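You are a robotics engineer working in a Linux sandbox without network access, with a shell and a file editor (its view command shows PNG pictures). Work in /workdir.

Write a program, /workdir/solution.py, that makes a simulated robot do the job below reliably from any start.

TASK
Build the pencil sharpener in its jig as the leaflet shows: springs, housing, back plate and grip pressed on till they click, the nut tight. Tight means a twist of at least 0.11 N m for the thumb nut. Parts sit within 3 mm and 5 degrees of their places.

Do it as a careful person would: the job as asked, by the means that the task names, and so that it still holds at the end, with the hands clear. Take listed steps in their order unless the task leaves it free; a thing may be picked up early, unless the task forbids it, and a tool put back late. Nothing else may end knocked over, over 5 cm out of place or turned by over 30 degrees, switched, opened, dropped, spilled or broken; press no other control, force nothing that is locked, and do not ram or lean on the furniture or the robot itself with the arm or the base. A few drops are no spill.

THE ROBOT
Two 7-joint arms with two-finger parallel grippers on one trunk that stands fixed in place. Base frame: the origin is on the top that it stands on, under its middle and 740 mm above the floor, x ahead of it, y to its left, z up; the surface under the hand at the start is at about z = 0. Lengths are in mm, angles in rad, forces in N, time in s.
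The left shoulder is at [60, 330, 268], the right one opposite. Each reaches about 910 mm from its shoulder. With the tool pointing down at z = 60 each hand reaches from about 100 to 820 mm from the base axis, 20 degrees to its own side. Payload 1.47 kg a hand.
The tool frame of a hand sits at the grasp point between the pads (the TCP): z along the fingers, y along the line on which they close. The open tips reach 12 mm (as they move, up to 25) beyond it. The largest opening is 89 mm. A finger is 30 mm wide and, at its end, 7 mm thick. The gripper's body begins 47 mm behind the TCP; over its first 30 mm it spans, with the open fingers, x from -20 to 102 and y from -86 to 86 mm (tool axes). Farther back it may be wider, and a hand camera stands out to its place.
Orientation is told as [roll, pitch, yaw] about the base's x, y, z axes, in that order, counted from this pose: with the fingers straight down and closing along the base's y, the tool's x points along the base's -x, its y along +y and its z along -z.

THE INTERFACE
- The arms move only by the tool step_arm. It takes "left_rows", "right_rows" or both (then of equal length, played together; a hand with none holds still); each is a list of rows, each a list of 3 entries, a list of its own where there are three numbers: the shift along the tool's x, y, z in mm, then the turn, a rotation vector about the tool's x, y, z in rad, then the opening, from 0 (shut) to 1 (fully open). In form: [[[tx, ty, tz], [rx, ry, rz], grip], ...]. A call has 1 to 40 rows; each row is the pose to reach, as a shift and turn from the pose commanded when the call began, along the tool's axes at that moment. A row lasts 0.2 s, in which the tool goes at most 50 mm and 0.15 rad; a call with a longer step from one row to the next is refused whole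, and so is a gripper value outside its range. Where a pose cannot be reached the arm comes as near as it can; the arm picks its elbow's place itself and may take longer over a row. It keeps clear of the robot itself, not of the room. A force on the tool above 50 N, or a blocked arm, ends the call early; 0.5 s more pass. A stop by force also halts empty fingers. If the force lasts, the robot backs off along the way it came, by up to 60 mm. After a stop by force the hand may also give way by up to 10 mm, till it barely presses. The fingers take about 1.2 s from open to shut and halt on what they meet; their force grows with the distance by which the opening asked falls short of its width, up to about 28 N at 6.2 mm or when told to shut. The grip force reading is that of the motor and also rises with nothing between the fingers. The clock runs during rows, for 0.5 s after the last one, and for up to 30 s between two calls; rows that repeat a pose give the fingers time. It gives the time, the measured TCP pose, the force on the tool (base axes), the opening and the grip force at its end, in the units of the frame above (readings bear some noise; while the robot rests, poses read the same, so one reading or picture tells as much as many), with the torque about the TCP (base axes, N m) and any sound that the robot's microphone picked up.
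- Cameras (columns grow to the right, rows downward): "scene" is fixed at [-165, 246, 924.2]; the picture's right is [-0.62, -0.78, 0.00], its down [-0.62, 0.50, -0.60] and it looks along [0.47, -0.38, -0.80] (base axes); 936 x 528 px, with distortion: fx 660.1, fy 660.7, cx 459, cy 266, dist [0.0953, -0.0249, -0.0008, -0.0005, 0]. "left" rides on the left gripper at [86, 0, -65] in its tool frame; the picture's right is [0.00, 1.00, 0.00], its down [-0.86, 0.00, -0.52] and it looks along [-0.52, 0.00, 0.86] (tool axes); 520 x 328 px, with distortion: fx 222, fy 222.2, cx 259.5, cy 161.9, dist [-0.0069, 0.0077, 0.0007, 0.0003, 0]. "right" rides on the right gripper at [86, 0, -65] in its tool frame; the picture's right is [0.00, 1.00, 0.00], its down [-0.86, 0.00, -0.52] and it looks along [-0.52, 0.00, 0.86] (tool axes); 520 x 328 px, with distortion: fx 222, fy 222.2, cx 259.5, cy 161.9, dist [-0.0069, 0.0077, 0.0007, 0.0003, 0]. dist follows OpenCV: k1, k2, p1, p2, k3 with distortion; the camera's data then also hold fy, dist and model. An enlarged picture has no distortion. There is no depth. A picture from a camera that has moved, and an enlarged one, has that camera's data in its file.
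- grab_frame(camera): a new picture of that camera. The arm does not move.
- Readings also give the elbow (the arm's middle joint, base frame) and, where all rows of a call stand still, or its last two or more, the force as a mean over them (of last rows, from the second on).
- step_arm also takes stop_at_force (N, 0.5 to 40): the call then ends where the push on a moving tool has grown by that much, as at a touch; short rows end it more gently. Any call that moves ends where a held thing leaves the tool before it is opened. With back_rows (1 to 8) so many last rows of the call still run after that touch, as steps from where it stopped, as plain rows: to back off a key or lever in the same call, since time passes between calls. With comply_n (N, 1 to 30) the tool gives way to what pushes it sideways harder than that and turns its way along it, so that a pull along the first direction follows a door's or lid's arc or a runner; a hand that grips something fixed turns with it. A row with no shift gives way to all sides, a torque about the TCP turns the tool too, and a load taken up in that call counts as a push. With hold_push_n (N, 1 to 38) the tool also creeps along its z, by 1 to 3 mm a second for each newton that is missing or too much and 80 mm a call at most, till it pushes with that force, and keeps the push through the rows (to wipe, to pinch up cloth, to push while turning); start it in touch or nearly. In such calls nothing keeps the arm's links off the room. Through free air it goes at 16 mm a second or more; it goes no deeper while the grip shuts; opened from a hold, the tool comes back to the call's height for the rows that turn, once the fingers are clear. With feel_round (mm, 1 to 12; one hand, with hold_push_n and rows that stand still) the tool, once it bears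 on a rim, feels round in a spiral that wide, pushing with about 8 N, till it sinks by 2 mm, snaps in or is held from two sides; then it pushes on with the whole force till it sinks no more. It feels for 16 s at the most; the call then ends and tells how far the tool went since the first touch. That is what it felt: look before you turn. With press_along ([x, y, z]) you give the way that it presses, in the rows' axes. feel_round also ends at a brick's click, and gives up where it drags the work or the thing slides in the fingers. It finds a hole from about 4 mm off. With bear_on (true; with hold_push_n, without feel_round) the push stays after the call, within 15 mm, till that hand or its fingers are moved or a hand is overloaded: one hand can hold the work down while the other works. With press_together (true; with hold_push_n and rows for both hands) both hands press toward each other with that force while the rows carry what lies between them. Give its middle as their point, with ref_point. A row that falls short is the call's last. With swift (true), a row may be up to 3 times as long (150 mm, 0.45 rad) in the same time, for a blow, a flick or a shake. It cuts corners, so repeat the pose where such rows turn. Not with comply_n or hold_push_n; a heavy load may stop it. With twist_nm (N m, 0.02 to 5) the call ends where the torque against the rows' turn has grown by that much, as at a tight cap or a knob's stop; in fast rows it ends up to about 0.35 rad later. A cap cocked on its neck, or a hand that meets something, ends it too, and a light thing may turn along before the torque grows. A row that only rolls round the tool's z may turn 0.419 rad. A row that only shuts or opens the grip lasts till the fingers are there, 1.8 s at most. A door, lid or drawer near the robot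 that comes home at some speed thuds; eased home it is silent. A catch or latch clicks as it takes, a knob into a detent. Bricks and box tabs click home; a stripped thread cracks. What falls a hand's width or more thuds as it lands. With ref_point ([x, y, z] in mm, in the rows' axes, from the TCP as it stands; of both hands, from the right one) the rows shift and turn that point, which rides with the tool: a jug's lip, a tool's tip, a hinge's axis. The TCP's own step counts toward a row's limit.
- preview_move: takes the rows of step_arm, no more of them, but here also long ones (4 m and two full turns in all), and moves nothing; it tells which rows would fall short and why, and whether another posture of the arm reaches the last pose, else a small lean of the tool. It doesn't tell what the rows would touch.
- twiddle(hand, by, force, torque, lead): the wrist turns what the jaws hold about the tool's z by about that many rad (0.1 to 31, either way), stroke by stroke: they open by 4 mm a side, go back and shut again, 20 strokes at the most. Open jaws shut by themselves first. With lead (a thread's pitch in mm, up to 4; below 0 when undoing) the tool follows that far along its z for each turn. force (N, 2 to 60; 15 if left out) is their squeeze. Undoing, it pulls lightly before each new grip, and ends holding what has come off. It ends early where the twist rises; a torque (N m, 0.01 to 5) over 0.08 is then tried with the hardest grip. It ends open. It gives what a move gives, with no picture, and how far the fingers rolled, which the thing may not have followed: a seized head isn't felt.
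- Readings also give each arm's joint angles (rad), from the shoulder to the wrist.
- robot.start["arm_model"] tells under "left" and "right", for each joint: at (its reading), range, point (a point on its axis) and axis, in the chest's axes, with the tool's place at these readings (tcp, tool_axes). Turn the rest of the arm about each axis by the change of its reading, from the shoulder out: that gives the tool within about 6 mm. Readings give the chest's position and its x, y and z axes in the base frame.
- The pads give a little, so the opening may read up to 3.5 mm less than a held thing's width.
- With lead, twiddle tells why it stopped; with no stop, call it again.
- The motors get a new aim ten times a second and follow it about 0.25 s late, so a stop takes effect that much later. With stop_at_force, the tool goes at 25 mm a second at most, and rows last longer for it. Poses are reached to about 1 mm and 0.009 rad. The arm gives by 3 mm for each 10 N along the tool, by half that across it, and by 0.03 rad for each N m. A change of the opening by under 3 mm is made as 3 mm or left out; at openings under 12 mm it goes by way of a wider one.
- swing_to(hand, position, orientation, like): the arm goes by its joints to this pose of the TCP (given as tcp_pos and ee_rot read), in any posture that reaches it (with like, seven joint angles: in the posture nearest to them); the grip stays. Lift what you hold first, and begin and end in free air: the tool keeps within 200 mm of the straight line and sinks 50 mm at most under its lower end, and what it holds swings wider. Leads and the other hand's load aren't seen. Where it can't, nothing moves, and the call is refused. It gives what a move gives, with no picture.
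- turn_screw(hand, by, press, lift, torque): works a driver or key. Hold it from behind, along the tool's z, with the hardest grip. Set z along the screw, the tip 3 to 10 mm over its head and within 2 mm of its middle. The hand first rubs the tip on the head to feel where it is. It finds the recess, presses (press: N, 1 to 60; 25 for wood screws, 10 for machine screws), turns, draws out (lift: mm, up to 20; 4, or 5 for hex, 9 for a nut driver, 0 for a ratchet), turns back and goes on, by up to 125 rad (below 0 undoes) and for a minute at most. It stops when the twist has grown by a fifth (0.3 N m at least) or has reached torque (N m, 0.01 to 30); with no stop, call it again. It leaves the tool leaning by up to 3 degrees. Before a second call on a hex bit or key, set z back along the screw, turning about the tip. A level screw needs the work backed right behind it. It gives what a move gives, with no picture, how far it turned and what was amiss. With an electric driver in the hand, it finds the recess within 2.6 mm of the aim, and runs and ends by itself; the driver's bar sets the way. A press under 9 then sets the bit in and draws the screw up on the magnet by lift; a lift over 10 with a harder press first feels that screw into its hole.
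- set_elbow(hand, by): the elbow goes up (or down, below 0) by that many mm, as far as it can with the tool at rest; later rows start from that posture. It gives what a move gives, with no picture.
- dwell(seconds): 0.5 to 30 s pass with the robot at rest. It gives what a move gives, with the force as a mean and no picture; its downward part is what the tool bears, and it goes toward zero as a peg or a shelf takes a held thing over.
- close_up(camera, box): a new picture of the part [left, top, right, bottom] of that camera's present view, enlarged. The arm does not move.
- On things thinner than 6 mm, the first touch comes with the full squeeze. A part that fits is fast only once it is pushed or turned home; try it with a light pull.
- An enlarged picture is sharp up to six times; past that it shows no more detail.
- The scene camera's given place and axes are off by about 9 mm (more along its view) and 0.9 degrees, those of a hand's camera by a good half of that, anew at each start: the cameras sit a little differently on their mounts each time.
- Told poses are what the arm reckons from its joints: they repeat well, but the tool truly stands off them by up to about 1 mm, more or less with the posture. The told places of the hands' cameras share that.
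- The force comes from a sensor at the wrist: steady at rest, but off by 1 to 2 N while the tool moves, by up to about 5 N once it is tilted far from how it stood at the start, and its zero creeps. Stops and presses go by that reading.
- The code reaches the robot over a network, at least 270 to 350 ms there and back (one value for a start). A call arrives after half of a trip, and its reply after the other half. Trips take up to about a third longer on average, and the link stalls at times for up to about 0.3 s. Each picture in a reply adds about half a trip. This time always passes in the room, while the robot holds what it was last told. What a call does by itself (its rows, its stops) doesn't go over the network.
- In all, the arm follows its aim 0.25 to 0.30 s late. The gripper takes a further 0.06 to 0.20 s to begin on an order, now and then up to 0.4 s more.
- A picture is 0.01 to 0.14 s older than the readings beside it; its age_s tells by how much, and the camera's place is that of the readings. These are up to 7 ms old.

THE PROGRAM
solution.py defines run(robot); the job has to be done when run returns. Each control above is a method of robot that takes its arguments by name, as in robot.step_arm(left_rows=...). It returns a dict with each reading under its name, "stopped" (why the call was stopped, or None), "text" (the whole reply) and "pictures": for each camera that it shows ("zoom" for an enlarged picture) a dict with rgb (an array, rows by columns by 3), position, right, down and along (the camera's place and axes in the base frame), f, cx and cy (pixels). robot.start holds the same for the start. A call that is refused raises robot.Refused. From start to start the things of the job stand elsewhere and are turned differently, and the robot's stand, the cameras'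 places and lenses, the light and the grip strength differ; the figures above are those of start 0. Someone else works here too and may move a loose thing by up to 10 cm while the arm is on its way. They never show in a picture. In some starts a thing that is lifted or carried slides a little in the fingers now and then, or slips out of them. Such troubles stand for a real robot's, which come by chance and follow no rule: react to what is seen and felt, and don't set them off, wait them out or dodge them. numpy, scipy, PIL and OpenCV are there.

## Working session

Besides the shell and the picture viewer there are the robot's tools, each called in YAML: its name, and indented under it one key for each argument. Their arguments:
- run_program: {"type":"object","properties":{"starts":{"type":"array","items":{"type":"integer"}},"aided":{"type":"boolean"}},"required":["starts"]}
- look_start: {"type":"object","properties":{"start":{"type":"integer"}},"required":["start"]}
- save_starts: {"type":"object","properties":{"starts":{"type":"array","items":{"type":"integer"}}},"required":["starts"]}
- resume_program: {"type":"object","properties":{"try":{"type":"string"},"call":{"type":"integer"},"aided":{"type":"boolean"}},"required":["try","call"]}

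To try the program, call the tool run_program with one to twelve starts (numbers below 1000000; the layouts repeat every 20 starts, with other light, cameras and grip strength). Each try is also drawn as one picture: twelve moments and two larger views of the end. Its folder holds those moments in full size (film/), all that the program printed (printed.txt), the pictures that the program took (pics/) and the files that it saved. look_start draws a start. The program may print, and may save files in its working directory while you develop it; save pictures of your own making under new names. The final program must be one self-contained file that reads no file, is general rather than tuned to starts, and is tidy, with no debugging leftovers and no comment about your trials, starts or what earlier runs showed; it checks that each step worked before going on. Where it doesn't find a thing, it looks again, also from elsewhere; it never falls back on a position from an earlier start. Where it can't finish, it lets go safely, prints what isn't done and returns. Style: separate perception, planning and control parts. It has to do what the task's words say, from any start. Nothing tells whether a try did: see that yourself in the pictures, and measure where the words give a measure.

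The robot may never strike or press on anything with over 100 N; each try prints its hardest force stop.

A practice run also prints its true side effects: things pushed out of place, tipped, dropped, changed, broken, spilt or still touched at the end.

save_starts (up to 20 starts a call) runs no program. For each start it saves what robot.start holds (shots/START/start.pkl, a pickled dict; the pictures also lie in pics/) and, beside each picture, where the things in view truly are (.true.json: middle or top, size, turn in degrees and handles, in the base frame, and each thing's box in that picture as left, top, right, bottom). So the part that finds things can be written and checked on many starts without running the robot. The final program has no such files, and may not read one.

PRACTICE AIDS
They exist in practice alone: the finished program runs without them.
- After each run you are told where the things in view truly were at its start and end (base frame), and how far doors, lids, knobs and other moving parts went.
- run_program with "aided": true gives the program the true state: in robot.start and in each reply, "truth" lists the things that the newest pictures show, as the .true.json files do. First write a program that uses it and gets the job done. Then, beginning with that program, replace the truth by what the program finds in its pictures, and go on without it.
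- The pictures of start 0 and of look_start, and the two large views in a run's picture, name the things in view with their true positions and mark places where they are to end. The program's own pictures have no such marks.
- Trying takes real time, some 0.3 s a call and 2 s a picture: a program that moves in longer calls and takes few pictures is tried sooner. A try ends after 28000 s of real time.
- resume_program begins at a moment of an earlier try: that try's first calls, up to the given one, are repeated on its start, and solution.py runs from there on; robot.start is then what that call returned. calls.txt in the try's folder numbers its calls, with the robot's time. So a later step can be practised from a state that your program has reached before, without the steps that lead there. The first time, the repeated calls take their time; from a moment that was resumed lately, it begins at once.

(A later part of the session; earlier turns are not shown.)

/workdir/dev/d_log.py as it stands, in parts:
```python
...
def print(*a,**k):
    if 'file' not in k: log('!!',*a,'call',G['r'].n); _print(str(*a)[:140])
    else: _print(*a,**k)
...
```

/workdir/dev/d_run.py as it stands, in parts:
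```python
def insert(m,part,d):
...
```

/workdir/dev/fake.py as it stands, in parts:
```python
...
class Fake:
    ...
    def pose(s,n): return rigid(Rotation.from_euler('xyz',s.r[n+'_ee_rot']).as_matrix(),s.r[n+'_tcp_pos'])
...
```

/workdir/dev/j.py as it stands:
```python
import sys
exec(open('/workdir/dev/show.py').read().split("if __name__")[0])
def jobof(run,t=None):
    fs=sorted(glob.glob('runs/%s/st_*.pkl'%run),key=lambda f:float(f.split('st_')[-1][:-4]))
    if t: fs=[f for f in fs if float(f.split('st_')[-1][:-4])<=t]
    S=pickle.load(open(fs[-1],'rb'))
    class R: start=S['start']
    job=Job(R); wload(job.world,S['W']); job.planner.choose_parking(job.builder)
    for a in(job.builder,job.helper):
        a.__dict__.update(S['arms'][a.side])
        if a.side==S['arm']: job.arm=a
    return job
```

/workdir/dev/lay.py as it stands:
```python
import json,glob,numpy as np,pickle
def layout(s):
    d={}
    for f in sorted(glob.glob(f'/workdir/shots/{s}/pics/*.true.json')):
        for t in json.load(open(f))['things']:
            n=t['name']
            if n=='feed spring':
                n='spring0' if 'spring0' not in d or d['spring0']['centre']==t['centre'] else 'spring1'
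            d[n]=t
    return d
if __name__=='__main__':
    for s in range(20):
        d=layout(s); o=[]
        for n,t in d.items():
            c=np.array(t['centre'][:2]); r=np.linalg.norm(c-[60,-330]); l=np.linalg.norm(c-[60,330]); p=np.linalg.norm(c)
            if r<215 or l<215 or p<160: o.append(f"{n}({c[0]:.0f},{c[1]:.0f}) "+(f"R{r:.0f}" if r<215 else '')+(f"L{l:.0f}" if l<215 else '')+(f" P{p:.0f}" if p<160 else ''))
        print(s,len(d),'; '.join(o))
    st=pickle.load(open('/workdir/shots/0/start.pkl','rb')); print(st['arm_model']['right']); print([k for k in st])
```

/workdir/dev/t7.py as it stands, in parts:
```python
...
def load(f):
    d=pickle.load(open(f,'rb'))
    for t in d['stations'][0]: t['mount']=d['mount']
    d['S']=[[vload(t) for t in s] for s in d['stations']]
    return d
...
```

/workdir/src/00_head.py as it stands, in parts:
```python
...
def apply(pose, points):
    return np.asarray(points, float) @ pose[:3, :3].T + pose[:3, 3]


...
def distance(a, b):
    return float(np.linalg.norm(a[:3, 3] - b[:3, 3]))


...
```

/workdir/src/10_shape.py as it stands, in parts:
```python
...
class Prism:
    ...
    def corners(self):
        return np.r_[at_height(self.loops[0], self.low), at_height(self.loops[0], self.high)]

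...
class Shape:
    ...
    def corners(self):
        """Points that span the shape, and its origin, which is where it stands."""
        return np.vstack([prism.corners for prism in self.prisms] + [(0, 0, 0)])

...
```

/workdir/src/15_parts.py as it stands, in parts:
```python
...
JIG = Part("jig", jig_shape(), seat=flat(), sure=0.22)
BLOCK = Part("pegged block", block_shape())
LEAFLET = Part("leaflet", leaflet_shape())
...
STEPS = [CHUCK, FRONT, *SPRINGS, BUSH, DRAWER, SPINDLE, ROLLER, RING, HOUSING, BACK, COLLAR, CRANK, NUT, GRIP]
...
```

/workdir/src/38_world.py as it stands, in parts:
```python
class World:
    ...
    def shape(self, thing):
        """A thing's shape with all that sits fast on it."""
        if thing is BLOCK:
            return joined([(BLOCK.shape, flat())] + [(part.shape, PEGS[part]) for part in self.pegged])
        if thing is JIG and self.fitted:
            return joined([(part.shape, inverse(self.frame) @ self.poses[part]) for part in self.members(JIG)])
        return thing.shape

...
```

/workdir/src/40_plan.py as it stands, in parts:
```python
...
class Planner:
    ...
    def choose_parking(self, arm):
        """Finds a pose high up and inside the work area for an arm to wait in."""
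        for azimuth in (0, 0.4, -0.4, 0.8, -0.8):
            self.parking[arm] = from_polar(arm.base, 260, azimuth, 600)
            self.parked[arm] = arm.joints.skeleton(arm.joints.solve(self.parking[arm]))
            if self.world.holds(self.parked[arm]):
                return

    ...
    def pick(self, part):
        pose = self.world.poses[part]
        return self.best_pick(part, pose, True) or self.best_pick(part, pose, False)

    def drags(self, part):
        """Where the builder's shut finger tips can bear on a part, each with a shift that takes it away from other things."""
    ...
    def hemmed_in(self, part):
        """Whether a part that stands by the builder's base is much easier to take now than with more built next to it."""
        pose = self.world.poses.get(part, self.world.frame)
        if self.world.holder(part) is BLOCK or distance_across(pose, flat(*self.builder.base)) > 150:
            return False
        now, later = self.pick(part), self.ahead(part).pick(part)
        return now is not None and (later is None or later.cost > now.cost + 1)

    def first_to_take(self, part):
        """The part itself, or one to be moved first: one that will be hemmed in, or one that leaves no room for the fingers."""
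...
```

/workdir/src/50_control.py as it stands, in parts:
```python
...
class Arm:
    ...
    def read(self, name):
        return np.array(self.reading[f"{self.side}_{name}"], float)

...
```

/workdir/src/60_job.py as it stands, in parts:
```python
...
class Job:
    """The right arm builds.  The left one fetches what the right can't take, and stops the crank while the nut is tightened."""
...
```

run_program:
  starts: [1000,1001,1002,1003,1004,1005,1006,1007,1008,1009,1010,1011]

```text
start 1000: the program ran to its end; ended at 1155 s after 646 calls; force stops 0; side effects: none; picture: runs/060_start1000/film.png
truly, at the start (base frame, mm): chuck middle [200.0, -7.0, 23.0], turned -58.0 degrees; front plate middle [379.0, 164.0, 29.0], turned -106.0 degrees; bush middle [273.0, -282.0, 7.0], turned -95.0 degrees; spindle middle [336.0, -254.0, 44.0], turned -87.0 degrees; fluted roller middle [338.0, -306.0, 26.0], turned -87.0 degrees; ring gear middle [260.0, -343.0, 4.0], turned -83.0 degrees; clear drawer middle [203.0, 78.0, 27.0], turned -80.0 degrees; collar middle [144.0, -174.0, 4.0], turned -107.0 degrees; crank middle [219.0, -442.0, 12.0], turned -128.0 degrees; feed spring middle [341.0, -351.0, 27.0], turned -87.0 degrees; feed spring middle [343.0, -396.0, 27.0], turned -87.0 degrees; back plate middle [314.0, 9.0, 6.0], turned -16.0 degrees; crank grip middle [378.0, -509.0, 13.0], turned -99.0 degrees; leaflet middle [540.0, -252.0, 133.0], turned -76.0 degrees; pegged block middle [339.0, -321.0, 12.0], turned -87.0 degrees
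truly, at the end (base frame, mm): chuck middle [305.0, -120.0, 33.0], turned -90.0 degrees; front plate middle [271.0, -120.0, 52.0], turned -90.0 degrees; spindle middle [293.0, -120.0, 77.0], turned -179.0 degrees; fluted roller middle [286.0, -120.0, 64.0], turned -125.0 degrees; collar middle [296.0, -119.0, 95.0], turned 36.0 degrees; crank middle [274.0, -119.0, 111.0], turned 179.0 degrees; feed spring middle [313.0, -104.0, 46.0], turned -126.0 degrees; housing middle [271.0, -120.0, 57.0], turned -90.0 degrees; back plate middle [271.0, -120.0, 86.0], turned -90.0 degrees; thumb nut middle [295.0, -120.0, 115.0], turned -151.0 degrees; crank grip middle [249.0, -119.0, 119.0], turned -71.0 degrees; leaflet middle [540.0, -252.0, 133.0], turned -76.0 degrees; pegged block middle [339.0, -321.0, 12.0], turned -87.0 degrees
Setback in 'fit the front plate': the front plate isn't where it was.
The sharpener is built.

start 1001: the program ran to its end; ended at 1254 s after 709 calls; force stops 0; side effects: none; picture: runs/060_start1001/film.png
truly, at the start (base frame, mm): chuck middle [134.0, -44.0, 23.0], turned -127.0 degrees; front plate middle [279.0, 174.0, 29.0], turned -70.0 degrees; bush middle [162.0, -162.0, 7.0], turned -114.0 degrees; spindle middle [386.0, -283.0, 44.0], turned -98.0 degrees; fluted roller middle [379.0, -334.0, 26.0], turned -98.0 degrees; clear drawer middle [129.0, 44.0, 27.0], turned -103.0 degrees; collar middle [215.0, -284.0, 4.0], turned -74.0 degrees; crank middle [257.0, -438.0, 12.0], turned -128.0 degrees; feed spring middle [373.0, -378.0, 27.0], turned -98.0 degrees; feed spring middle [367.0, -423.0, 27.0], turned -98.0 degrees; housing middle [325.0, 273.0, 26.0], turned -81.0 degrees; back plate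 middle [305.0, 37.0, 6.0], turned -14.0 degrees; thumb nut middle [181.0, -415.0, 7.0], turned -99.0 degrees; crank grip middle [290.0, -355.0, 13.0], turned -85.0 degrees; leaflet middle [586.0, -146.0, 133.0], turned -81.0 degrees; pegged block middle [377.0, -348.0, 12.0], turned -98.0 degrees
truly, at the end (base frame, mm): chuck middle [305.0, -120.0, 33.0], turned -90.0 degrees; front plate middle [271.0, -120.0, 52.0], turned -90.0 degrees; spindle middle [293.0, -120.0, 77.0], turned -178.0 degrees; fluted roller middle [286.0, -120.0, 64.0], turned -97.0 degrees; collar middle [296.0, -120.0, 95.0], turned -115.0 degrees; crank middle [274.0, -120.0, 111.0], turned -179.0 degrees; feed spring middle [313.0, -104.0, 46.0], turned -135.0 degrees; housing middle [271.0, -120.0, 57.0], turned -90.0 degrees; back plate middle [271.0, -120.0, 86.0], turned -91.0 degrees; thumb nut middle [295.0, -120.0, 115.0], turned -167.0 degrees; crank grip middle [249.0, -121.0, 119.0], turned -78.0 degrees; leaflet middle [586.0, -146.0, 133.0], turned -81.0 degrees; pegged block middle [377.0, -349.0, 12.0], turned -98.0 degrees
The sharpener is built.

start 1002: the program ran to its end; ended at 1345 s after 731 calls; force stops 0; side effects: none; picture: runs/060_start1002/film.png
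truly, at the start (base frame, mm): chuck middle [138.0, -131.0, 23.0], turned -71.0 degrees; front plate middle [144.0, 110.0, 29.0], turned -92.0 degrees; spindle middle [317.0, -342.0, 44.0], turned -83.0 degrees; fluted roller middle [323.0, -393.0, 26.0], turned -83.0 degrees; ring gear middle [216.0, -411.0, 4.0], turned -48.0 degrees; clear drawer middle [125.0, -54.0, 27.0], turned -68.0 degrees; collar middle [232.0, -295.0, 4.0], turned -122.0 degrees; crank middle [134.0, -427.0, 12.0], turned -70.0 degrees; feed spring middle [329.0, -437.0, 27.0], turned -83.0 degrees; feed spring middle [334.0, -482.0, 27.0], turned -83.0 degrees; housing middle [348.0, 213.0, 26.0], turned -78.0 degrees; back plate middle [313.0, -18.0, 6.0], turned 1.0 degrees; thumb nut middle [223.0, -570.0, 7.0], turned -74.0 degrees; crank grip middle [260.0, -486.0, 13.0], turned -81.0 degrees; leaflet middle [521.0, -139.0, 133.0], turned -89.0 degrees
truly, at the end (base frame, mm): chuck middle [305.0, -170.0, 33.0], turned -90.0 degrees; front plate middle [271.0, -170.0, 52.0], turned -90.0 degrees; spindle middle [293.0, -170.0, 77.0], turned -178.0 degrees; collar middle [296.0, -170.0, 95.0], turned 108.0 degrees; crank middle [274.0, -170.0, 112.0], turned 180.0 degrees; housing middle [271.0, -170.0, 57.0], turned -90.0 degrees; back plate middle [271.0, -170.0, 86.0], turned -90.0 degrees; thumb nut middle [295.0, -170.0, 115.0], turned -157.0 degrees; crank grip middle [250.0, -170.0, 120.0], turned -44.0 degrees; leaflet middle [521.0, -139.0, 133.0], turned -89.0 degrees; pegged block middle [325.0, -407.0, 12.0], turned -83.0 degrees
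The sharpener is built.

start 1003: the program ran to its end; ended at 1780 s after 995 calls; force stops 0; side effects: none; picture: runs/060_start1003/film.png
truly, at the start (base frame, mm): chuck middle [252.0, 318.0, 23.0], turned -142.0 degrees; front plate middle [505.0, 284.0, 29.0], turned -137.0 degrees; bush middle [144.0, 262.0, 7.0], turned -142.0 degrees; spindle middle [192.0, -9.0, 44.0], turned -122.0 degrees; ring gear middle [48.0, 163.0, 4.0], turned -94.0 degrees; clear drawer middle [296.0, 243.0, 27.0], turned -98.0 degrees; collar middle [166.0, 62.0, 4.0], turned -124.0 degrees; crank middle [-35.0, 91.0, 12.0], turned -103.0 degrees; feed spring middle [140.0, -91.0, 27.0], turned -122.0 degrees; feed spring middle [116.0, -129.0, 27.0], turned -122.0 degrees; housing middle [520.0, 411.0, 26.0], turned -150.0 degrees; back plate middle [413.0, 197.0, 6.0], turned -11.0 degrees; thumb nut middle [-90.0, -119.0, 7.0], turned -143.0 degrees; crank grip middle [13.0, -145.0, 13.0], turned -169.0 degrees; leaflet middle [535.0, 36.0, 133.0], turned -142.0 degrees
truly, at the end (base frame, mm): chuck middle [272.0, 124.0, 33.0], turned -135.0 degrees; front plate middle [248.0, 149.0, 52.0], turned -135.0 degrees; spindle middle [263.0, 133.0, 77.0], turned 135.0 degrees; clear drawer middle [228.0, 169.0, 50.0], turned -135.0 degrees; collar middle [266.0, 131.0, 95.0], turned 82.0 degrees; crank middle [250.0, 147.0, 111.0], turned 135.0 degrees; housing middle [248.0, 149.0, 57.0], turned -135.0 degrees; back plate middle [248.0, 149.0, 86.0], turned -135.0 degrees; thumb nut middle [265.0, 132.0, 115.0], turned 90.0 degrees; crank grip middle [232.0, 164.0, 119.0], turned 90.0 degrees; leaflet middle [535.0, 36.0, 133.0], turned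 -142.0 degrees; pegged block middle [156.0, -66.0, 12.0], turned -122.0 degrees
Setback in 'fit the front plate': the part slipped out of the fingers.
Setback in 'fit the front plate': the part slipped out of the fingers.
Setback in 'fit the thumb nut': a move of the left arm ended early: the arm fell short.
Setback in 'fit the thumb nut': a move of the left arm ended early: the arm fell short.
Setback in 'fit the thumb nut': a move of the left arm ended early: the arm fell short.
Setback in 'fit the thumb nut': a move of the left arm ended early: the arm fell short.
Setback in 'fit the thumb nut': a move of the left arm ended early: the arm fell short.
The sharpener is built.

start 1004: the program ran to its end; ended at 1211 s after 679 calls; force stops 0; side effects: none; picture: runs/060_start1004/film.png
truly, at the start (base frame, mm): chuck middle [101.0, -163.0, 23.0], turned -92.0 degrees; front plate middle [133.0, 114.0, 29.0], turned -102.0 degrees; bush middle [175.0, -228.0, 7.0], turned -80.0 degrees; spindle middle [404.0, -233.0, 44.0], turned -99.0 degrees; fluted roller middle [396.0, -284.0, 26.0], turned -99.0 degrees; ring gear middle [291.0, -324.0, 4.0], turned -40.0 degrees; clear drawer middle [126.0, -38.0, 27.0], turned -98.0 degrees; collar middle [188.0, -330.0, 4.0], turned -91.0 degrees; feed spring middle [389.0, -328.0, 27.0], turned -99.0 degrees; feed spring middle [382.0, -373.0, 27.0], turned -99.0 degrees; housing middle [319.0, 247.0, 26.0], turned -76.0 degrees; back plate middle [351.0, 15.0, 6.0], turned -24.0 degrees; thumb nut middle [340.0, -441.0, 7.0], turned -126.0 degrees; leaflet middle [549.0, -62.0, 133.0], turned -89.0 degrees; pegged block middle [393.0, -299.0, 12.0], turned -99.0 degrees
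truly, at the end (base frame, mm): chuck middle [305.0, -170.0, 33.0], turned -90.0 degrees; front plate middle [271.0, -170.0, 52.0], turned -91.0 degrees; spindle middle [293.0, -171.0, 77.0], turned -179.0 degrees; fluted roller middle [286.0, -171.0, 64.0], turned -106.0 degrees; collar middle [296.0, -171.0, 95.0], turned -76.0 degrees; crank middle [274.0, -171.0, 111.0], turned 180.0 degrees; feed spring middle [313.0, -154.0, 46.0], turned -149.0 degrees; housing middle [271.0, -170.0, 57.0], turned -91.0 degrees; back plate middle [271.0, -170.0, 86.0], turned -91.0 degrees; thumb nut middle [295.0, -171.0, 115.0], turned 151.0 degrees; crank grip middle [249.0, -171.0, 119.0], turned -64.0 degrees; pegged block middle [393.0, -299.0, 12.0], turned -99.0 degrees; leaflet middle [549.0, -62.0, 133.0], turned -89.0 degrees
The sharpener is built.

start 1005: the program ran to its end; ended at 1300 s after 736 calls; force stops 0; side effects: none; picture: runs/060_start1005/film.png
truly, at the start (base frame, mm): chuck middle [170.0, -14.0, 23.0], turned -75.0 degrees; front plate middle [241.0, 166.0, 29.0], turned -81.0 degrees; bush middle [110.0, -104.0, 7.0], turned -68.0 degrees; spindle middle [319.0, -236.0, 44.0], turned -87.0 degrees; fluted roller middle [322.0, -287.0, 26.0], turned -87.0 degrees; ring gear middle [139.0, -233.0, 4.0], turned -63.0 degrees; clear drawer middle [130.0, 78.0, 27.0], turned -120.0 degrees; collar middle [219.0, -269.0, 4.0], turned -74.0 degrees; crank middle [184.0, -456.0, 12.0], turned -79.0 degrees; feed spring middle [324.0, -332.0, 27.0], turned -87.0 degrees; feed spring middle [326.0, -377.0, 27.0], turned -87.0 degrees; housing middle [295.0, 292.0, 26.0], turned -114.0 degrees; back plate middle [308.0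, 32.0, 6.0], turned 14.0 degrees; crank grip middle [240.0, -520.0, 13.0], turned -117.0 degrees; leaflet middle [520.0, -140.0, 133.0], turned -100.0 degrees; pegged block middle [322.0, -302.0, 12.0], turned -87.0 degrees
truly, at the end (base frame, mm): chuck middle [305.0, -120.0, 33.0], turned -90.0 degrees; front plate middle [271.0, -120.0, 52.0], turned -90.0 degrees; spindle middle [293.0, -121.0, 77.0], turned -177.0 degrees; collar middle [296.0, -121.0, 95.0], turned -77.0 degrees; crank middle [274.0, -121.0, 111.0], turned -180.0 degrees; housing middle [271.0, -120.0, 57.0], turned -90.0 degrees; back plate middle [271.0, -120.0, 86.0], turned -90.0 degrees; thumb nut middle [295.0, -121.0, 115.0], turned 162.0 degrees; crank grip middle [249.0, -121.0, 119.0], turned -69.0 degrees; leaflet middle [520.0, -140.0, 133.0], turned -100.0 degrees; pegged block middle [322.0, -302.0, 12.0], turned -87.0 degrees
Setback in 'fit the thumb nut': the thumb nut has slid in the fingers.
The sharpener is built.

start 1006: the program ran to its end; ended at 1422 s after 838 calls; force stops 0; side effects: none; picture: runs/060_start1006/film.png
truly, at the start (base frame, mm): chuck middle [113.0, -67.0, 23.0], turned -101.0 degrees; front plate middle [203.0, 130.0, 29.0], turned -94.0 degrees; bush middle [122.0, -236.0, 7.0], turned -108.0 degrees; spindle middle [288.0, -339.0, 44.0], turned -80.0 degrees; fluted roller middle [298.0, -390.0, 26.0], turned -80.0 degrees; ring gear middle [161.0, -435.0, 4.0], turned -80.0 degrees; clear drawer middle [114.0, 17.0, 27.0], turned -106.0 degrees; collar middle [214.0, -322.0, 4.0], turned -88.0 degrees; crank middle [73.0, -426.0, 12.0], turned -117.0 degrees; feed spring middle [305.0, -434.0, 27.0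], turned -80.0 degrees; feed spring middle [313.0, -478.0, 27.0], turned -80.0 degrees; housing middle [233.0, 226.0, 26.0], turned -70.0 degrees; back plate middle [278.0, 4.0, 6.0], turned -16.0 degrees; thumb nut middle [327.0, -541.0, 7.0], turned -56.0 degrees; crank grip middle [381.0, -509.0, 13.0], turned -101.0 degrees; leaflet middle [499.0, -226.0, 133.0], turned -77.0 degrees
truly, at the end (base frame, mm): chuck middle [255.0, -170.0, 33.0], turned -90.0 degrees; front plate middle [221.0, -170.0, 52.0], turned -90.0 degrees; spindle middle [243.0, -170.0, 77.0], turned -180.0 degrees; collar middle [246.0, -170.0, 95.0], turned -142.0 degrees; crank middle [224.0, -171.0, 111.0], turned -180.0 degrees; housing middle [221.0, -170.0, 57.0], turned -90.0 degrees; back plate middle [221.0, -170.0, 86.0], turned -90.0 degrees; thumb nut middle [245.0, -170.0, 115.0], turned -137.0 degrees; crank grip middle [200.0, -171.0, 119.0], turned -74.0 degrees; leaflet middle [499.0, -226.0, 133.0], turned -77.0 degrees; pegged block middle [300.0, -405.0, 12.0], turned -80.0 degrees
Setback in 'fit the ring gear': the ring gear isn't where it was.
Setback in 'fit the thumb nut': the thumb nut has slid in the fingers.
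The sharpener is built.

start 1007: the program ran to its end; ended at 1423 s after 770 calls; force stops 0; side effects: none; picture: runs/060_start1007/film.png
truly, at the start (base frame, mm): chuck middle [137.0, 16.0, 23.0], turned -72.0 degrees; front plate middle [135.0, 215.0, 29.0], turned -78.0 degrees; bush middle [284.0, -141.0, 7.0], turned -81.0 degrees; spindle middle [403.0, -212.0, 44.0], turned -113.0 degrees; fluted roller middle [383.0, -260.0, 26.0], turned -113.0 degrees; ring gear middle [71.0, -223.0, 4.0], turned -74.0 degrees; clear drawer middle [67.0, 123.0, 27.0], turned -119.0 degrees; collar middle [222.0, -189.0, 4.0], turned -129.0 degrees; crank middle [250.0, -253.0, 12.0], turned -117.0 degrees; feed spring middle [366.0, -301.0, 27.0], turned -113.0 degrees; feed spring middle [348.0, -343.0, 27.0], turned -113.0 degrees; housing middle [331.0, 302.0, 26.0], turned -78.0 degrees; back plate middle [293.0, 131.0, 6.0], turned 1.0 degrees; crank grip middle [139.0, -388.0, 13.0], turned -95.0 degrees; leaflet middle [558.0, 30.0, 133.0], turned -90.0 degrees; pegged block middle [377.0, -273.0, 12.0], turned -113.0 degrees
truly, at the end (base frame, mm): chuck middle [255.0, -70.0, 33.0], turned -90.0 degrees; front plate middle [221.0, -70.0, 52.0], turned -90.0 degrees; spindle middle [243.0, -70.0, 77.0], turned 178.0 degrees; fluted roller middle [236.0, -70.0, 64.0], turned -98.0 degrees; collar middle [246.0, -70.0, 95.0], turned -159.0 degrees; crank middle [224.0, -70.0, 111.0], turned 180.0 degrees; housing middle [221.0, -70.0, 57.0], turned -90.0 degrees; back plate middle [221.0, -70.0, 86.0], turned -90.0 degrees; thumb nut middle [245.0, -70.0, 115.0], turned 131.0 degrees; crank grip middle [199.0, -70.0,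 120.0], turned -110.0 degrees; leaflet middle [558.0, 30.0, 133.0], turned -90.0 degrees; pegged block middle [377.0, -274.0, 12.0], turned -113.0 degrees
Setback in 'fit the drawer': the drawer has slid in the fingers.
Setback in 'fit the roller': the part slipped out of the fingers.
The sharpener is built.

start 1008: the program ran to its end; ended at 1253 s after 676 calls; force stops 0; side effects: none; picture: runs/060_start1008/film.png
truly, at the start (base frame, mm): chuck middle [169.0, -10.0, 23.0], turned -91.0 degrees; front plate middle [211.0, 184.0, 29.0], turned -73.0 degrees; bush middle [147.0, -149.0, 7.0], turned -54.0 degrees; spindle middle [312.0, -240.0, 44.0], turned -79.0 degrees; fluted roller middle [321.0, -291.0, 26.0], turned -79.0 degrees; ring gear middle [137.0, -243.0, 4.0], turned -51.0 degrees; clear drawer middle [173.0, 70.0, 27.0], turned -118.0 degrees; collar middle [253.0, -303.0, 4.0], turned -107.0 degrees; crank middle [240.0, -436.0, 12.0], turned -98.0 degrees; feed spring middle [330.0, -335.0, 27.0], turned -79.0 degrees; feed spring middle [338.0, -379.0, 27.0], turned -79.0 degrees; housing middle [278.0, 280.0, 26.0], turned -88.0 degrees; back plate middle [310.0, 41.0, 6.0], turned -3.0 degrees; crank grip middle [327.0, -499.0, 13.0], turned -56.0 degrees; leaflet middle [524.0, -123.0, 133.0], turned -84.0 degrees; pegged block middle [324.0, -305.0, 12.0], turned -79.0 degrees
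truly, at the end (base frame, mm): chuck middle [305.0, -120.0, 33.0], turned -90.0 degrees; front plate middle [271.0, -120.0, 52.0], turned -90.0 degrees; spindle middle [293.0, -120.0, 77.0], turned -176.0 degrees; collar middle [296.0, -120.0, 95.0], turned -115.0 degrees; crank middle [274.0, -121.0, 111.0], turned -179.0 degrees; housing middle [271.0, -120.0, 57.0], turned -90.0 degrees; back plate middle [271.0, -120.0, 86.0], turned -90.0 degrees; thumb nut middle [295.0, -120.0, 115.0], turned -158.0 degrees; crank grip middle [249.0, -121.0, 119.0], turned -23.0 degrees; leaflet middle [524.0, -123.0, 133.0], turned -84.0 degrees; pegged block middle [324.0, -306.0, 12.0], turned -79.0 degrees
The sharpener is built.

start 1009: the program ran to its end; ended at 1567 s after 880 calls; force stops 0; side effects: none; picture: runs/060_start1009/film.png
truly, at the start (base frame, mm): chuck middle [125.0, -40.0, 23.0], turned -82.0 degrees; front plate middle [188.0, 111.0, 29.0], turned -98.0 degrees; bush middle [124.0, -271.0, 7.0], turned -87.0 degrees; spindle middle [308.0, -315.0, 44.0], turned -81.0 degrees; fluted roller middle [316.0, -365.0, 26.0], turned -81.0 degrees; ring gear middle [167.0, -411.0, 4.0], turned -40.0 degrees; clear drawer middle [177.0, 31.0, 27.0], turned -91.0 degrees; collar middle [193.0, -294.0, 4.0], turned -94.0 degrees; crank middle [211.0, -529.0, 12.0], turned -89.0 degrees; feed spring middle [323.0, -410.0, 27.0], turned -81.0 degrees; feed spring middle [329.0, -454.0, 27.0], turned -81.0 degrees; housing middle [163.0, 212.0, 26.0], turned -104.0 degrees; back plate middle [283.0, -21.0, 6.0], turned -21.0 degrees; thumb nut middle [337.0, -526.0, 7.0], turned -91.0 degrees; crank grip middle [153.0,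 -578.0, 13.0], turned -79.0 degrees; leaflet middle [516.0, -199.0, 133.0], turned -81.0 degrees
truly, at the end (base frame, mm): chuck middle [255.0, -170.0, 33.0], turned -90.0 degrees; front plate middle [221.0, -170.0, 52.0], turned -91.0 degrees; spindle middle [243.0, -170.0, 77.0], turned 178.0 degrees; collar middle [246.0, -171.0, 95.0], turned 162.0 degrees; crank middle [224.0, -170.0, 111.0], turned 179.0 degrees; housing middle [221.0, -170.0, 57.0], turned -90.0 degrees; back plate middle [221.0, -170.0, 86.0], turned -90.0 degrees; thumb nut middle [245.0, -170.0, 115.0], turned -165.0 degrees; crank grip middle [199.0, -170.0, 119.0], turned -10.0 degrees; leaflet middle [516.0, -199.0, 133.0], turned -81.0 degrees; pegged block middle [318.0, -381.0, 12.0], turned -81.0 degrees
Setback in 'fit the back plate': the part slipped out of the fingers.
Setback in 'fit the back plate': there is no way to take the back plate where it is.
The sharpener is built.

start 1010: the program ran to its end; ended at 1192 s after 654 calls; force stops 0; side effects: none; picture: runs/060_start1010/film.png
truly, at the start (base frame, mm): chuck middle [225.0, -1.0, 23.0], turned -95.0 degrees; front plate middle [215.0, 159.0, 29.0], turned -104.0 degrees; bush middle [248.0, -220.0, 7.0], turned -89.0 degrees; spindle middle [309.0, -230.0, 44.0], turned -78.0 degrees; fluted roller middle [320.0, -281.0, 26.0], turned -78.0 degrees; ring gear middle [167.0, -366.0, 4.0], turned -48.0 degrees; clear drawer middle [143.0, -9.0, 27.0], turned -100.0 degrees; collar middle [214.0, -299.0, 4.0], turned -70.0 degrees; crank middle [227.0, -469.0, 12.0], turned -98.0 degrees; feed spring middle [329.0, -325.0, 27.0], turned -78.0 degrees; feed spring middle [339.0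, -369.0, 27.0], turned -78.0 degrees; housing middle [350.0, 270.0, 26.0], turned -85.0 degrees; back plate middle [341.0, 82.0, 6.0], turned -5.0 degrees; thumb nut middle [194.0, -546.0, 7.0], turned -89.0 degrees; crank grip middle [237.0, -351.0, 13.0], turned -113.0 degrees; leaflet middle [530.0, -234.0, 133.0], turned -100.0 degrees
truly, at the end (base frame, mm): chuck middle [305.0, -120.0, 33.0], turned -90.0 degrees; front plate middle [271.0, -120.0, 52.0], turned -90.0 degrees; spindle middle [293.0, -121.0, 77.0], turned -178.0 degrees; fluted roller middle [287.0, -121.0, 64.0], turned -81.0 degrees; collar middle [296.0, -121.0, 95.0], turned -55.0 degrees; crank middle [274.0, -121.0, 111.0], turned 180.0 degrees; feed spring middle [313.0, -104.0, 46.0], turned -120.0 degrees; housing middle [271.0, -120.0, 57.0], turned -90.0 degrees; back plate middle [271.0, -120.0, 86.0], turned -90.0 degrees; thumb nut middle [295.0, -121.0, 115.0], turned 179.0 degrees; crank grip middle [249.0, -121.0, 119.0], turned -106.0 degrees; leaflet middle [530.0, -234.0, 133.0], turned -100.0 degrees; pegged block middle [323.0, -296.0, 12.0], turned -78.0 degrees
Setback in 'fit the drawer': the drawer isn't where it was.
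The sharpener is built.

start 1011: the program ran to its end; ended at 1451 s after 774 calls; force stops 0; side effects: none; picture: runs/060_start1011/film.png
truly, at the start (base frame, mm): chuck middle [144.0, -48.0, 23.0], turned -103.0 degrees; front plate middle [179.0, 194.0, 29.0], turned -85.0 degrees; bush middle [114.0, -161.0, 7.0], turned -88.0 degrees; spindle middle [369.0, -310.0, 44.0], turned -88.0 degrees; fluted roller middle [370.0, -362.0, 26.0], turned -88.0 degrees; ring gear middle [292.0, -296.0, 4.0], turned -87.0 degrees; clear drawer middle [226.0, -20.0, 27.0], turned -108.0 degrees; collar middle [157.0, -259.0, 4.0], turned -93.0 degrees; feed spring middle [372.0, -407.0, 27.0], turned -88.0 degrees; feed spring middle [373.0, -452.0, 27.0], turned -88.0 degrees; housing middle [323.0, 274.0, 26.0], turned -98.0 degrees; back plate middle [334.0, 49.0, 6.0], turned -25.0 degrees; thumb nut middle [149.0, -515.0, 7.0], turned -89.0 degrees; crank grip middle [424.0, -428.0, 13.0], turned -88.0 degrees; leaflet middle [568.0, -10.0, 133.0], turned -77.0 degrees; pegged block middle [371.0, -377.0, 12.0], turned -88.0 degrees
truly, at the end (base frame, mm): chuck middle [305.0, -120.0, 33.0], turned -90.0 degrees; front plate middle [271.0, -120.0, 52.0], turned -91.0 degrees; spindle middle [293.0, -120.0, 77.0], turned 180.0 degrees; fluted roller middle [286.0, -121.0, 64.0], turned -70.0 degrees; collar middle [296.0, -121.0, 95.0], turned -117.0 degrees; crank middle [274.0, -121.0, 111.0], turned 180.0 degrees; housing middle [271.0, -120.0, 57.0], turned -91.0 degrees; back plate middle [271.0, -120.0, 86.0], turned -91.0 degrees; thumb nut middle [295.0, -120.0, 115.0], turned -156.0 degrees; crank grip middle [249.0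, -121.0, 119.0], turned -88.0 degrees; leaflet middle [568.0, -10.0, 133.0], turned -77.0 degrees; pegged block middle [370.0, -376.0, 12.0], turned -88.0 degrees
Setback in 'fit the chuck': the chuck isn't where it was.
Setback in 'fit the front plate': the part slipped out of the fingers.
Setback in 'fit the housing': the part slipped out of the fingers.
Setback in 'fit the collar': the fingers met something beside the collar.
The sharpener is built.
```

```bash
cd /workdir; ls runs/060_start1003 | head; grep -n "left" runs/060_start1003/calls.txt | tail -150 | cut -c1-170 | awk 'NR<=8'; wc -l runs/060_start1003/calls.txt; for k in $(seq 0 19); do echo "$k: $(grep -c STUCK /tmp/fk_$k.txt) $(grep -v ': slip' /tmp/fk_$k.txt | grep -c Setback) $(grep -o 'cpu [0-9]*' /tmp/fk_$k.txt) $(tail -1 /tmp/fk_$k.txt | cut -c1-60)"; done 2>/dev/null
```

```text
calls.txt
film
film.png
pics
printed.txt
solution.py
983 runs/060_start1003/calls.txt
0: 0 0 cpu 32 rc 0
1: 0 0 cpu 58 rc 0
2: 0 0 cpu 50 rc 0
3: 2 22 cpu 98 rc 0
4: 0 0  rc 0
5: 0 0 cpu 57 rc 0
6: 0 0 cpu 109 rc 0
7: 0 0 cpu 171 rc 0
8: 0 0  rc 0
9: 0 0 cpu 72 rc 0
10: 0 0  rc 0
11: 0 0  rc 0
12: 0 0 cpu 105 rc 0
13: 0 0 cpu 90 rc 0
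14: 0 0  rc 0
15: 0 0 cpu 100 rc 0
16: 0 0  rc 0
17: 0 0 cpu 58 rc 0
18: 0 2 cpu 82 rc 0
19: 0 0 cpu 100 rc 0
```

View /workdir/runs/060_start1003/film.png

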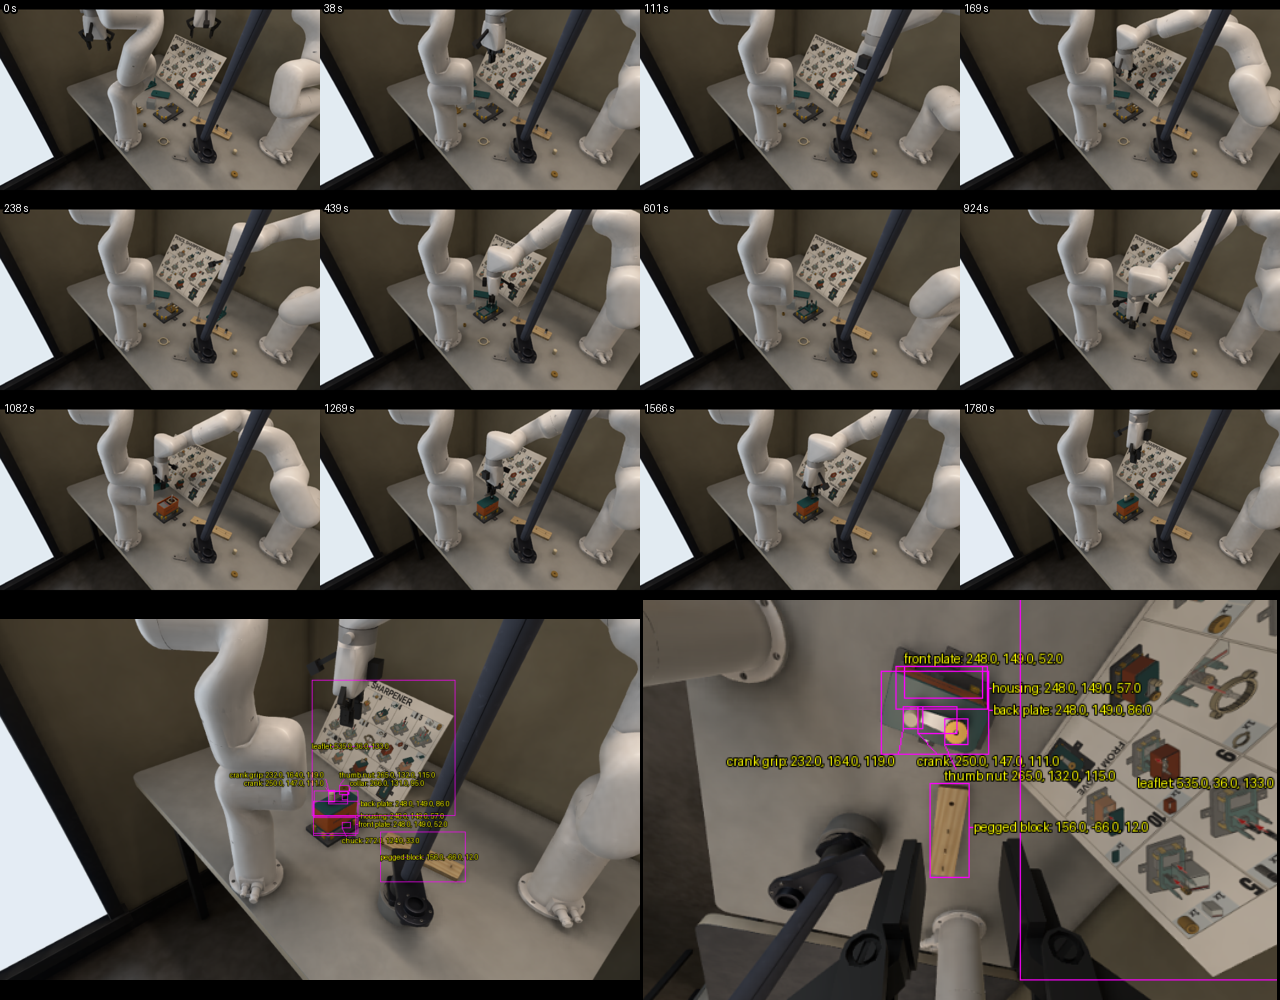

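```bash
cd /workdir; head -3 runs/060_start1003/calls.txt | cut -c1-200; awk '$2+0>1290 && $2+0<1560' runs/060_start1003/calls.txt | cut -c1-150 | head -130 | awk '{printf "%s | ", $0} NR%3==0{print ""}' | cut -c1-260
```

```text
1 1.1 s step_arm
2 4.9 s swing_to
3 7.1 s step_arm
758 1292.0 s step_arm | 759 1293.8 s swing_to | 760 1295.7 s step_arm | 
761 1296.0 s preview_move | 762 1297.0 s step_arm | 763 1300.0 s step_arm | 
764 1300.3 s close_up | 765 1303.3 s step_arm | 766 1303.6 s close_up | 
767 1305.5 s step_arm | 768 1305.8 s close_up | 769 1309.4 s step_arm | 
770 1309.8 s close_up | 771 1310.5 s close_up | 772 1313.9 s step_arm | 
773 1314.9 s swing_to | 774 1316.1 s step_arm | 775 1317.1 s step_arm | 
776 1318.1 s step_arm | 777 1318.4 s close_up | 778 1320.7 s step_arm | 
779 1321.7 s swing_to | 780 1322.7 s step_arm | 781 1323.8 s step_arm | 
782 1324.8 s step_arm | 783 1325.1 s close_up | 784 1327.3 s step_arm | 
785 1331.8 s step_arm | 786 1333.4 s step_arm | 787 1334.4 s step_arm | 
788 1335.4 s step_arm | 789 1335.7 s close_up | 790 1338.0 s step_arm | 
791 1339.5 s step_arm | 792 1340.5 s step_arm | 793 1341.5 s step_arm | 
794 1342.5 s step_arm | 795 1342.8 s close_up | 796 1345.2 s step_arm | 
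797 1346.2 s step_arm | 798 1347.2 s step_arm | 799 1347.5 s close_up | 
800 1349.6 s step_arm | 801 1351.1 s step_arm | 802 1354.9 s step_arm | 
803 1356.8 s step_arm | 804 1360.5 s swing_to | 805 1362.3 s step_arm | 
806 1363.4 s swing_to | 807 1363.7 s preview_move | 808 1366.3 s step_arm | 
809 1368.3 s step_arm | 810 1369.7 s step_arm | 811 1371.2 s step_arm | 
812 1372.7 s step_arm | 813 1375.1 s swing_to | 814 1377.2 s swing_to | 
815 1378.8 s step_arm | 816 1380.0 s step_arm | 817 1383.0 s swing_to | 
818 1384.6 s step_arm | 819 1384.9 s preview_move | 820 1388.2 s step_arm | 
821 1388.5 s close_up | 822 1391.0 s step_arm | 823 1391.3 s close_up | 
824 1393.1 s step_arm | 825 1393.5 s close_up | 826 1396.0 s step_arm | 
827 1396.3 s close_up | 828 1398.5 s step_arm | 829 1399.6 s swing_to | 
830 1403.4 s step_arm | 831 1406.5 s swing_to | 832 1406.8 s close_up | 
833 1409.3 s step_arm | 834 1409.6 s close_up | 835 1410.0 s close_up | 
836 1413.1 s step_arm | 837 1414.3 s step_arm | 838 1416.0 s step_arm | 
839 1417.7 s step_arm | 840 1419.1 s step_arm | 841 1419.4 s close_up | 
842 1420.8 s step_arm | 843 1426.9 s swing_to | 844 1428.3 s step_arm | 
845 1430.7 s step_arm | 846 1437.4 s step_arm | 847 1439.0 s step_arm | 
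848 1445.7 s swing_to | 849 1453.3 s step_arm | 850 1455.1 s step_arm | 
851 1461.8 s swing_to | 852 1469.4 s step_arm | 853 1471.3 s step_arm | 
854 1478.0 s swing_to | 855 1484.9 s step_arm | 856 1486.7 s step_arm | 
857 1487.7 s step_arm | 858 1494.5 s swing_to | 859 1502.0 s step_arm | 
860 1503.8 s step_arm | 861 1504.9 s step_arm | 862 1511.6 s swing_to | 
863 1519.1 s step_arm | 864 1520.8 s step_arm | 865 1522.0 s step_arm | 
866 1528.8 s swing_to | 867 1536.8 s step_arm | 868 1538.6 s step_arm | 
869 1539.6 s step_arm | 870 1546.3 s swing_to | 871 1546.7 s close_up | 
872 1548.5 s step_arm | 873 1549.5 s swing_to | 874 1556.4 s step_arm | 
875 1558.2 s step_arm | 876 1559.2 s step_arm | 
```

```bash
cd /workdir; cat /tmp/fk_4.txt | cut -c1-200 | head -5; grep -v ': slip' /tmp/fk_3.txt | sort | uniq -c | cut -c1-330 | head -20;  grep -v ': slip' /tmp/fk_18.txt | head -2 | cut -c1-200
```

```text
4 no jig
rc 0
      1   DROP bush t1.6 r593 gap16 | v6 | STUCK can't fit the bush | 
      1   DROP collar t1.6 r417 gap35 | v6 | collar:FETCH r r411 t1.7 l0/-14 w7.76 c2.8 | v6 | collar:FETCH r r345 t1.3 l0.65/13 w18 c1.1 | v6 | crank:FETCH l r280 t-2.2 l0.6/14 w5 c6.1 | thumb nut:FETCH l r474 t1.5 l0.6/14 w24 c5.2 | 
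      1   DROP grip t3.1 r210 gap54 | v6 | grip:FETCH r r215 t0.4 l0.65/13 w17 c0.8 | v6 | grip:FETCH r r274 t1.1 l0.65/13 w17 c0.9 | v6
      1   DROP roller t1.6 r408 gap38 | v6 | roller:FETCH r r399 t-0.7 l0/0 w28.0 c3.7 | v6 | roller:FETCH r r290 t0.2 l0.65/13 w12 c0.6 | v6 | ring gear:FETCH r r493 t1.5 l0/0 w56 c0.4 | cal6 | housing:FETCH l r467 t-1.2 l0/0 w58 c3.3 | 
      1   DROP spring 1 t1.6 r399 gap24 | v6 | spring 1:FETCH r r401 t-0.1 l0/0 w29.0 c3.8 | v6 | spring 1:FETCH r r319 t-2.3 l0.65/13 w10 c0.6 | v6 | 
      1   DROP spring 2 t1.6 r335 gap42 | v6 | v6 | v6 | v6 | v6 | v6 | v6 | v6 | v6 | v6 | v6 | STUCK can't fit the spring 2 | bush:FETCH r r600 t-2.1 l0.15/8 w16 c1.0 | 
      1   DROP thumb nut t1.6 r371 gap32 | v6 | thumb nut:FETCH r r372 t1.4 l0/-13 w24 c4.0 | v6 | thumb nut:FETCH r r346 t1.3 l0.65/13 w24 c1.1 | v6 | grip:FETCH l r477 t-0.2 l0/0 w17 c3.0 | 
      1 3 calls 1930 t 4062 cpu 98 | cal6 | front plate:FETCH r r737 t2.0 l0.15/8 w8 c1.6 | 
     11 Setback in 'fit the bush': the bush can't be brought to hand.
     11 Setback in 'fit the spring 2': there is no way to take the spring 2 where it is.
      1 rc 0
Setback in 'fit the collar': there is no way to take the collar where it is.
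Setback in 'fit the grip': there is no way to take the grip where it is.
```

```bash
cd /workdir; ls -la /tmp/stuck_3_* | tail -4; grep -o "pickle.dump.*" dev/fake.py | cut -c150-420; cat dev/why.py | cut -c1-220 | head -40
```

```text
-rw-r--r-- 1 agent agent 3215 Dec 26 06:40 /tmp/stuck_3_bush.pkl
-rw-r--r-- 1 agent agent 3217 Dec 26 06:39 /tmp/stuck_3_spring2.pkl
for q in W.pegged],name[8:]),open('/tmp/stuck_%d_%s.pkl'%(k,name[8:].replace(' ','')),'wb')); p=[p for p in STEPS if name=='fit the '+p.name]
"""why.py run k : why picks are refused for the pose in a logged measurement"""
exec(open('/workdir/dev/j.py').read())
from collections import Counter
np.set_printoptions(suppress=True,linewidth=200,precision=2)
def setup(run,k):
    M=mload(run,k); job=jobof(run if glob.glob("runs/%s/st_*"%run) else [os.path.basename(os.path.dirname(f)) for f in sorted(glob.glob("runs/*_%s/st_*"%run.split("_")[1]))][-1]); wload(job.world,M['S']); job.world.put(M
def why(job,part):
    W=job.world; P=job.planner; pose=W.poses[part]; C=Counter()
    itself = np.r_[part.shape.cloud(pose), apply(pose, part.shape.corners)]
    obs={a:P.obstacles(a,without=[part]) for a in (job.builder,job.helper)}
    for pick in P.options(part,pose,False):
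        boxes, hands = hand_boxes(pick.grasp.opening), [pick.hand(pose), pick.hover(pose, part.shape.heights(pose).max())]
        r=obs[pick.arm].room(boxes,hands); s=gap_to(itself,boxes,hands[0])
        key=(pick.arm.side,pick.grasp.lean,pick.grasp.aside,round(pick.grasp.width),'room %.0f'%r,'self' if s<=1 else '', 'table' if distance(over_table(hands[0], pick.grasp.width), hands[0])>=.5 else '', 'reach' if not 
        C[key]+=1
    return C
if __name__=='__main__':
    job,M=setup(sys.argv[1],int(sys.argv[2])); W=job.world; part=M['P']
    print(to_vector(inverse(W.frame)@W.poses[part]), {p.name:(inverse(W.frame)@v)[:2,3].round() for p,v in W.poses.items() if distance(v,W.poses[part])<250})
    for k,n in sorted(why(job,part).items())[:int(sys.argv[3]) if len(sys.argv)>3 else 40]: print(k,n)
```

```bash
cd /workdir; cat > /tmp/s1.py <<'E'
import sys; sys.path.insert(0,'dev'); sys.argv=['x']
exec(open('dev/fake.py').read().replace("if __name__=='__main__':","if 0:"))
from collections import Counter
np.set_printoptions(suppress=True,linewidth=200,precision=2)
BY={p.name:p for p in [*STEPS,JIG,BLOCK,LEAFLET]}
for f in ('bush','spring2'):
    k,poses,fitted,pegged,name=pickle.load(open(f'/tmp/stuck_3_{f}.pkl','rb'))
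    r=Fake(k); j=Job(r); W=j.world; W.fitted=[BY[n] for n in fitted]; W.pegged=[BY[n] for n in pegged]
    for n,p in poses.items():
        W.poses[BY[n]]=p
        if abs(p[2,3])<3: W.table=np.r_[W.table,apply(p,BY[n].shape.corners[::3])[:,:2]]
    j.planner.choose_parking(j.builder); part=BY[name]; pose=W.poses[part]
    print(name,pose[:3,3],'bases',j.builder.base,j.helper.base,{p.name:v[:2,3].round() for p,v in W.poses.items() if distance(v,pose)<170})
    pk=j.planner.pick(part); o=j.planner.first_to_take(part); print(' pick',pk and (pk.arm.side,pk.cost),'first',o.name,'drags',len(list(islice(j.planner.drags(part),5))))
    print(' hemmed',[p.name for p in STEPS[STEPS.index(part)+1:] if j.planner.hemmed_in(p)])
E
timeout 200 python /tmp/s1.py 2>&1 | cut -c1-400 | tail
```

```text
bush [256.81 229.52   8.37] bases [  60. -330.] [ 60. 330.] {'jig': array([267., 130.]), 'front plate': array([267., 130.]), 'back plate': array([418., 223.]), 'chuck': array([267., 130.]), 'drawer': array([301., 259.]), 'bush': array([257., 230.]), 'spring 1': array([290., 130.]), 'spring 2': array([243., 130.])}
 pick None first drawer drags 5
 hemmed []
spring 2 [117.89   0.05   5.33] bases [  60. -330.] [ 60. 330.] {'pegged block': array([156., -65.]), 'collar': array([166.,  62.]), 'spring 2': array([118.,   0.]), 'spindle': array([193.,  -6.]), 'roller': array([164., -52.])}
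 pick None first spring 2 drags 0
 hemmed []
```

```bash
cd /workdir; grep -n "def spots" -A14 src/40_plan.py | cut -c1-170; grep -n "blocked" runs/05[5-9]*/log.txt | cut -d: -f3- | sed 's/[0-9.]\+/N/g' | sort | uniq -c | sort -rn | cut -c1-200 | head; grep -h "fell short" runs/05[3-9]*/log.txt | sed 's/[0-9.]\+/N/g' | sort | uniq -c | sort -rn | cut -c1-200 | head
```

```text
471:    def spots(self, load):
472-        """Hand poses at which to set the held part down so that the builder can take it well; near and roomy ones first."""
473-        arm, part, table = load.pick.arm, load.pick.part, self.world.table
474-        obstacles = self.obstacles(arm)
475-        taken = cKDTree(np.vstack([obstacles.points[obstacles.points[:, 2] < 130, :2], *(bump[:2, 3] for bump in self.bumps)]))
476-        cells = grid(table.min(0), table.max(0), 20)
477-        radii = np.linalg.norm(cells - self.builder.base, axis=1)
478-        apart = np.min([np.linalg.norm(cells - pose[:2, 3], axis=1) for _, pose in self.world.stand], axis=0)
479-        room = taken.query(cells)[0]
480-        usable = (Delaunay(table).find_simplex(cells) >= 0) & (radii > 235) & (radii < 640) & (apart > 170) & (room > 25)
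481-        costs = np.linalg.norm(cells - arm.aim[:2, 3], axis=1) - 6 * room.clip(0, 25 + part.shape.radius)
482-        stance, later = flat(yaw=yaw_of(arm.aim)) @ part.stance(load.held), self.ahead(part)
483-        middle = apply(stance, part.shape.corners).mean(0)[:2]
484-
485-        @cache
      5    # N step_arm stopped in row N (right hand): the arm was blocked (forearm on something outside); the commanded pose is now the measured one  [N, N, N] t N
      3 !! Setback in 'fit the housing': a move of the right arm ended early: stopped in row N (right hand): the arm was blocked (forearm on something outside); the commanded pose is now the measured 
      2    # N step_arm stopped in row N (right hand): the arm was blocked (hand on something outside); the commanded pose is now the measured one  [N, N, N] t N
```

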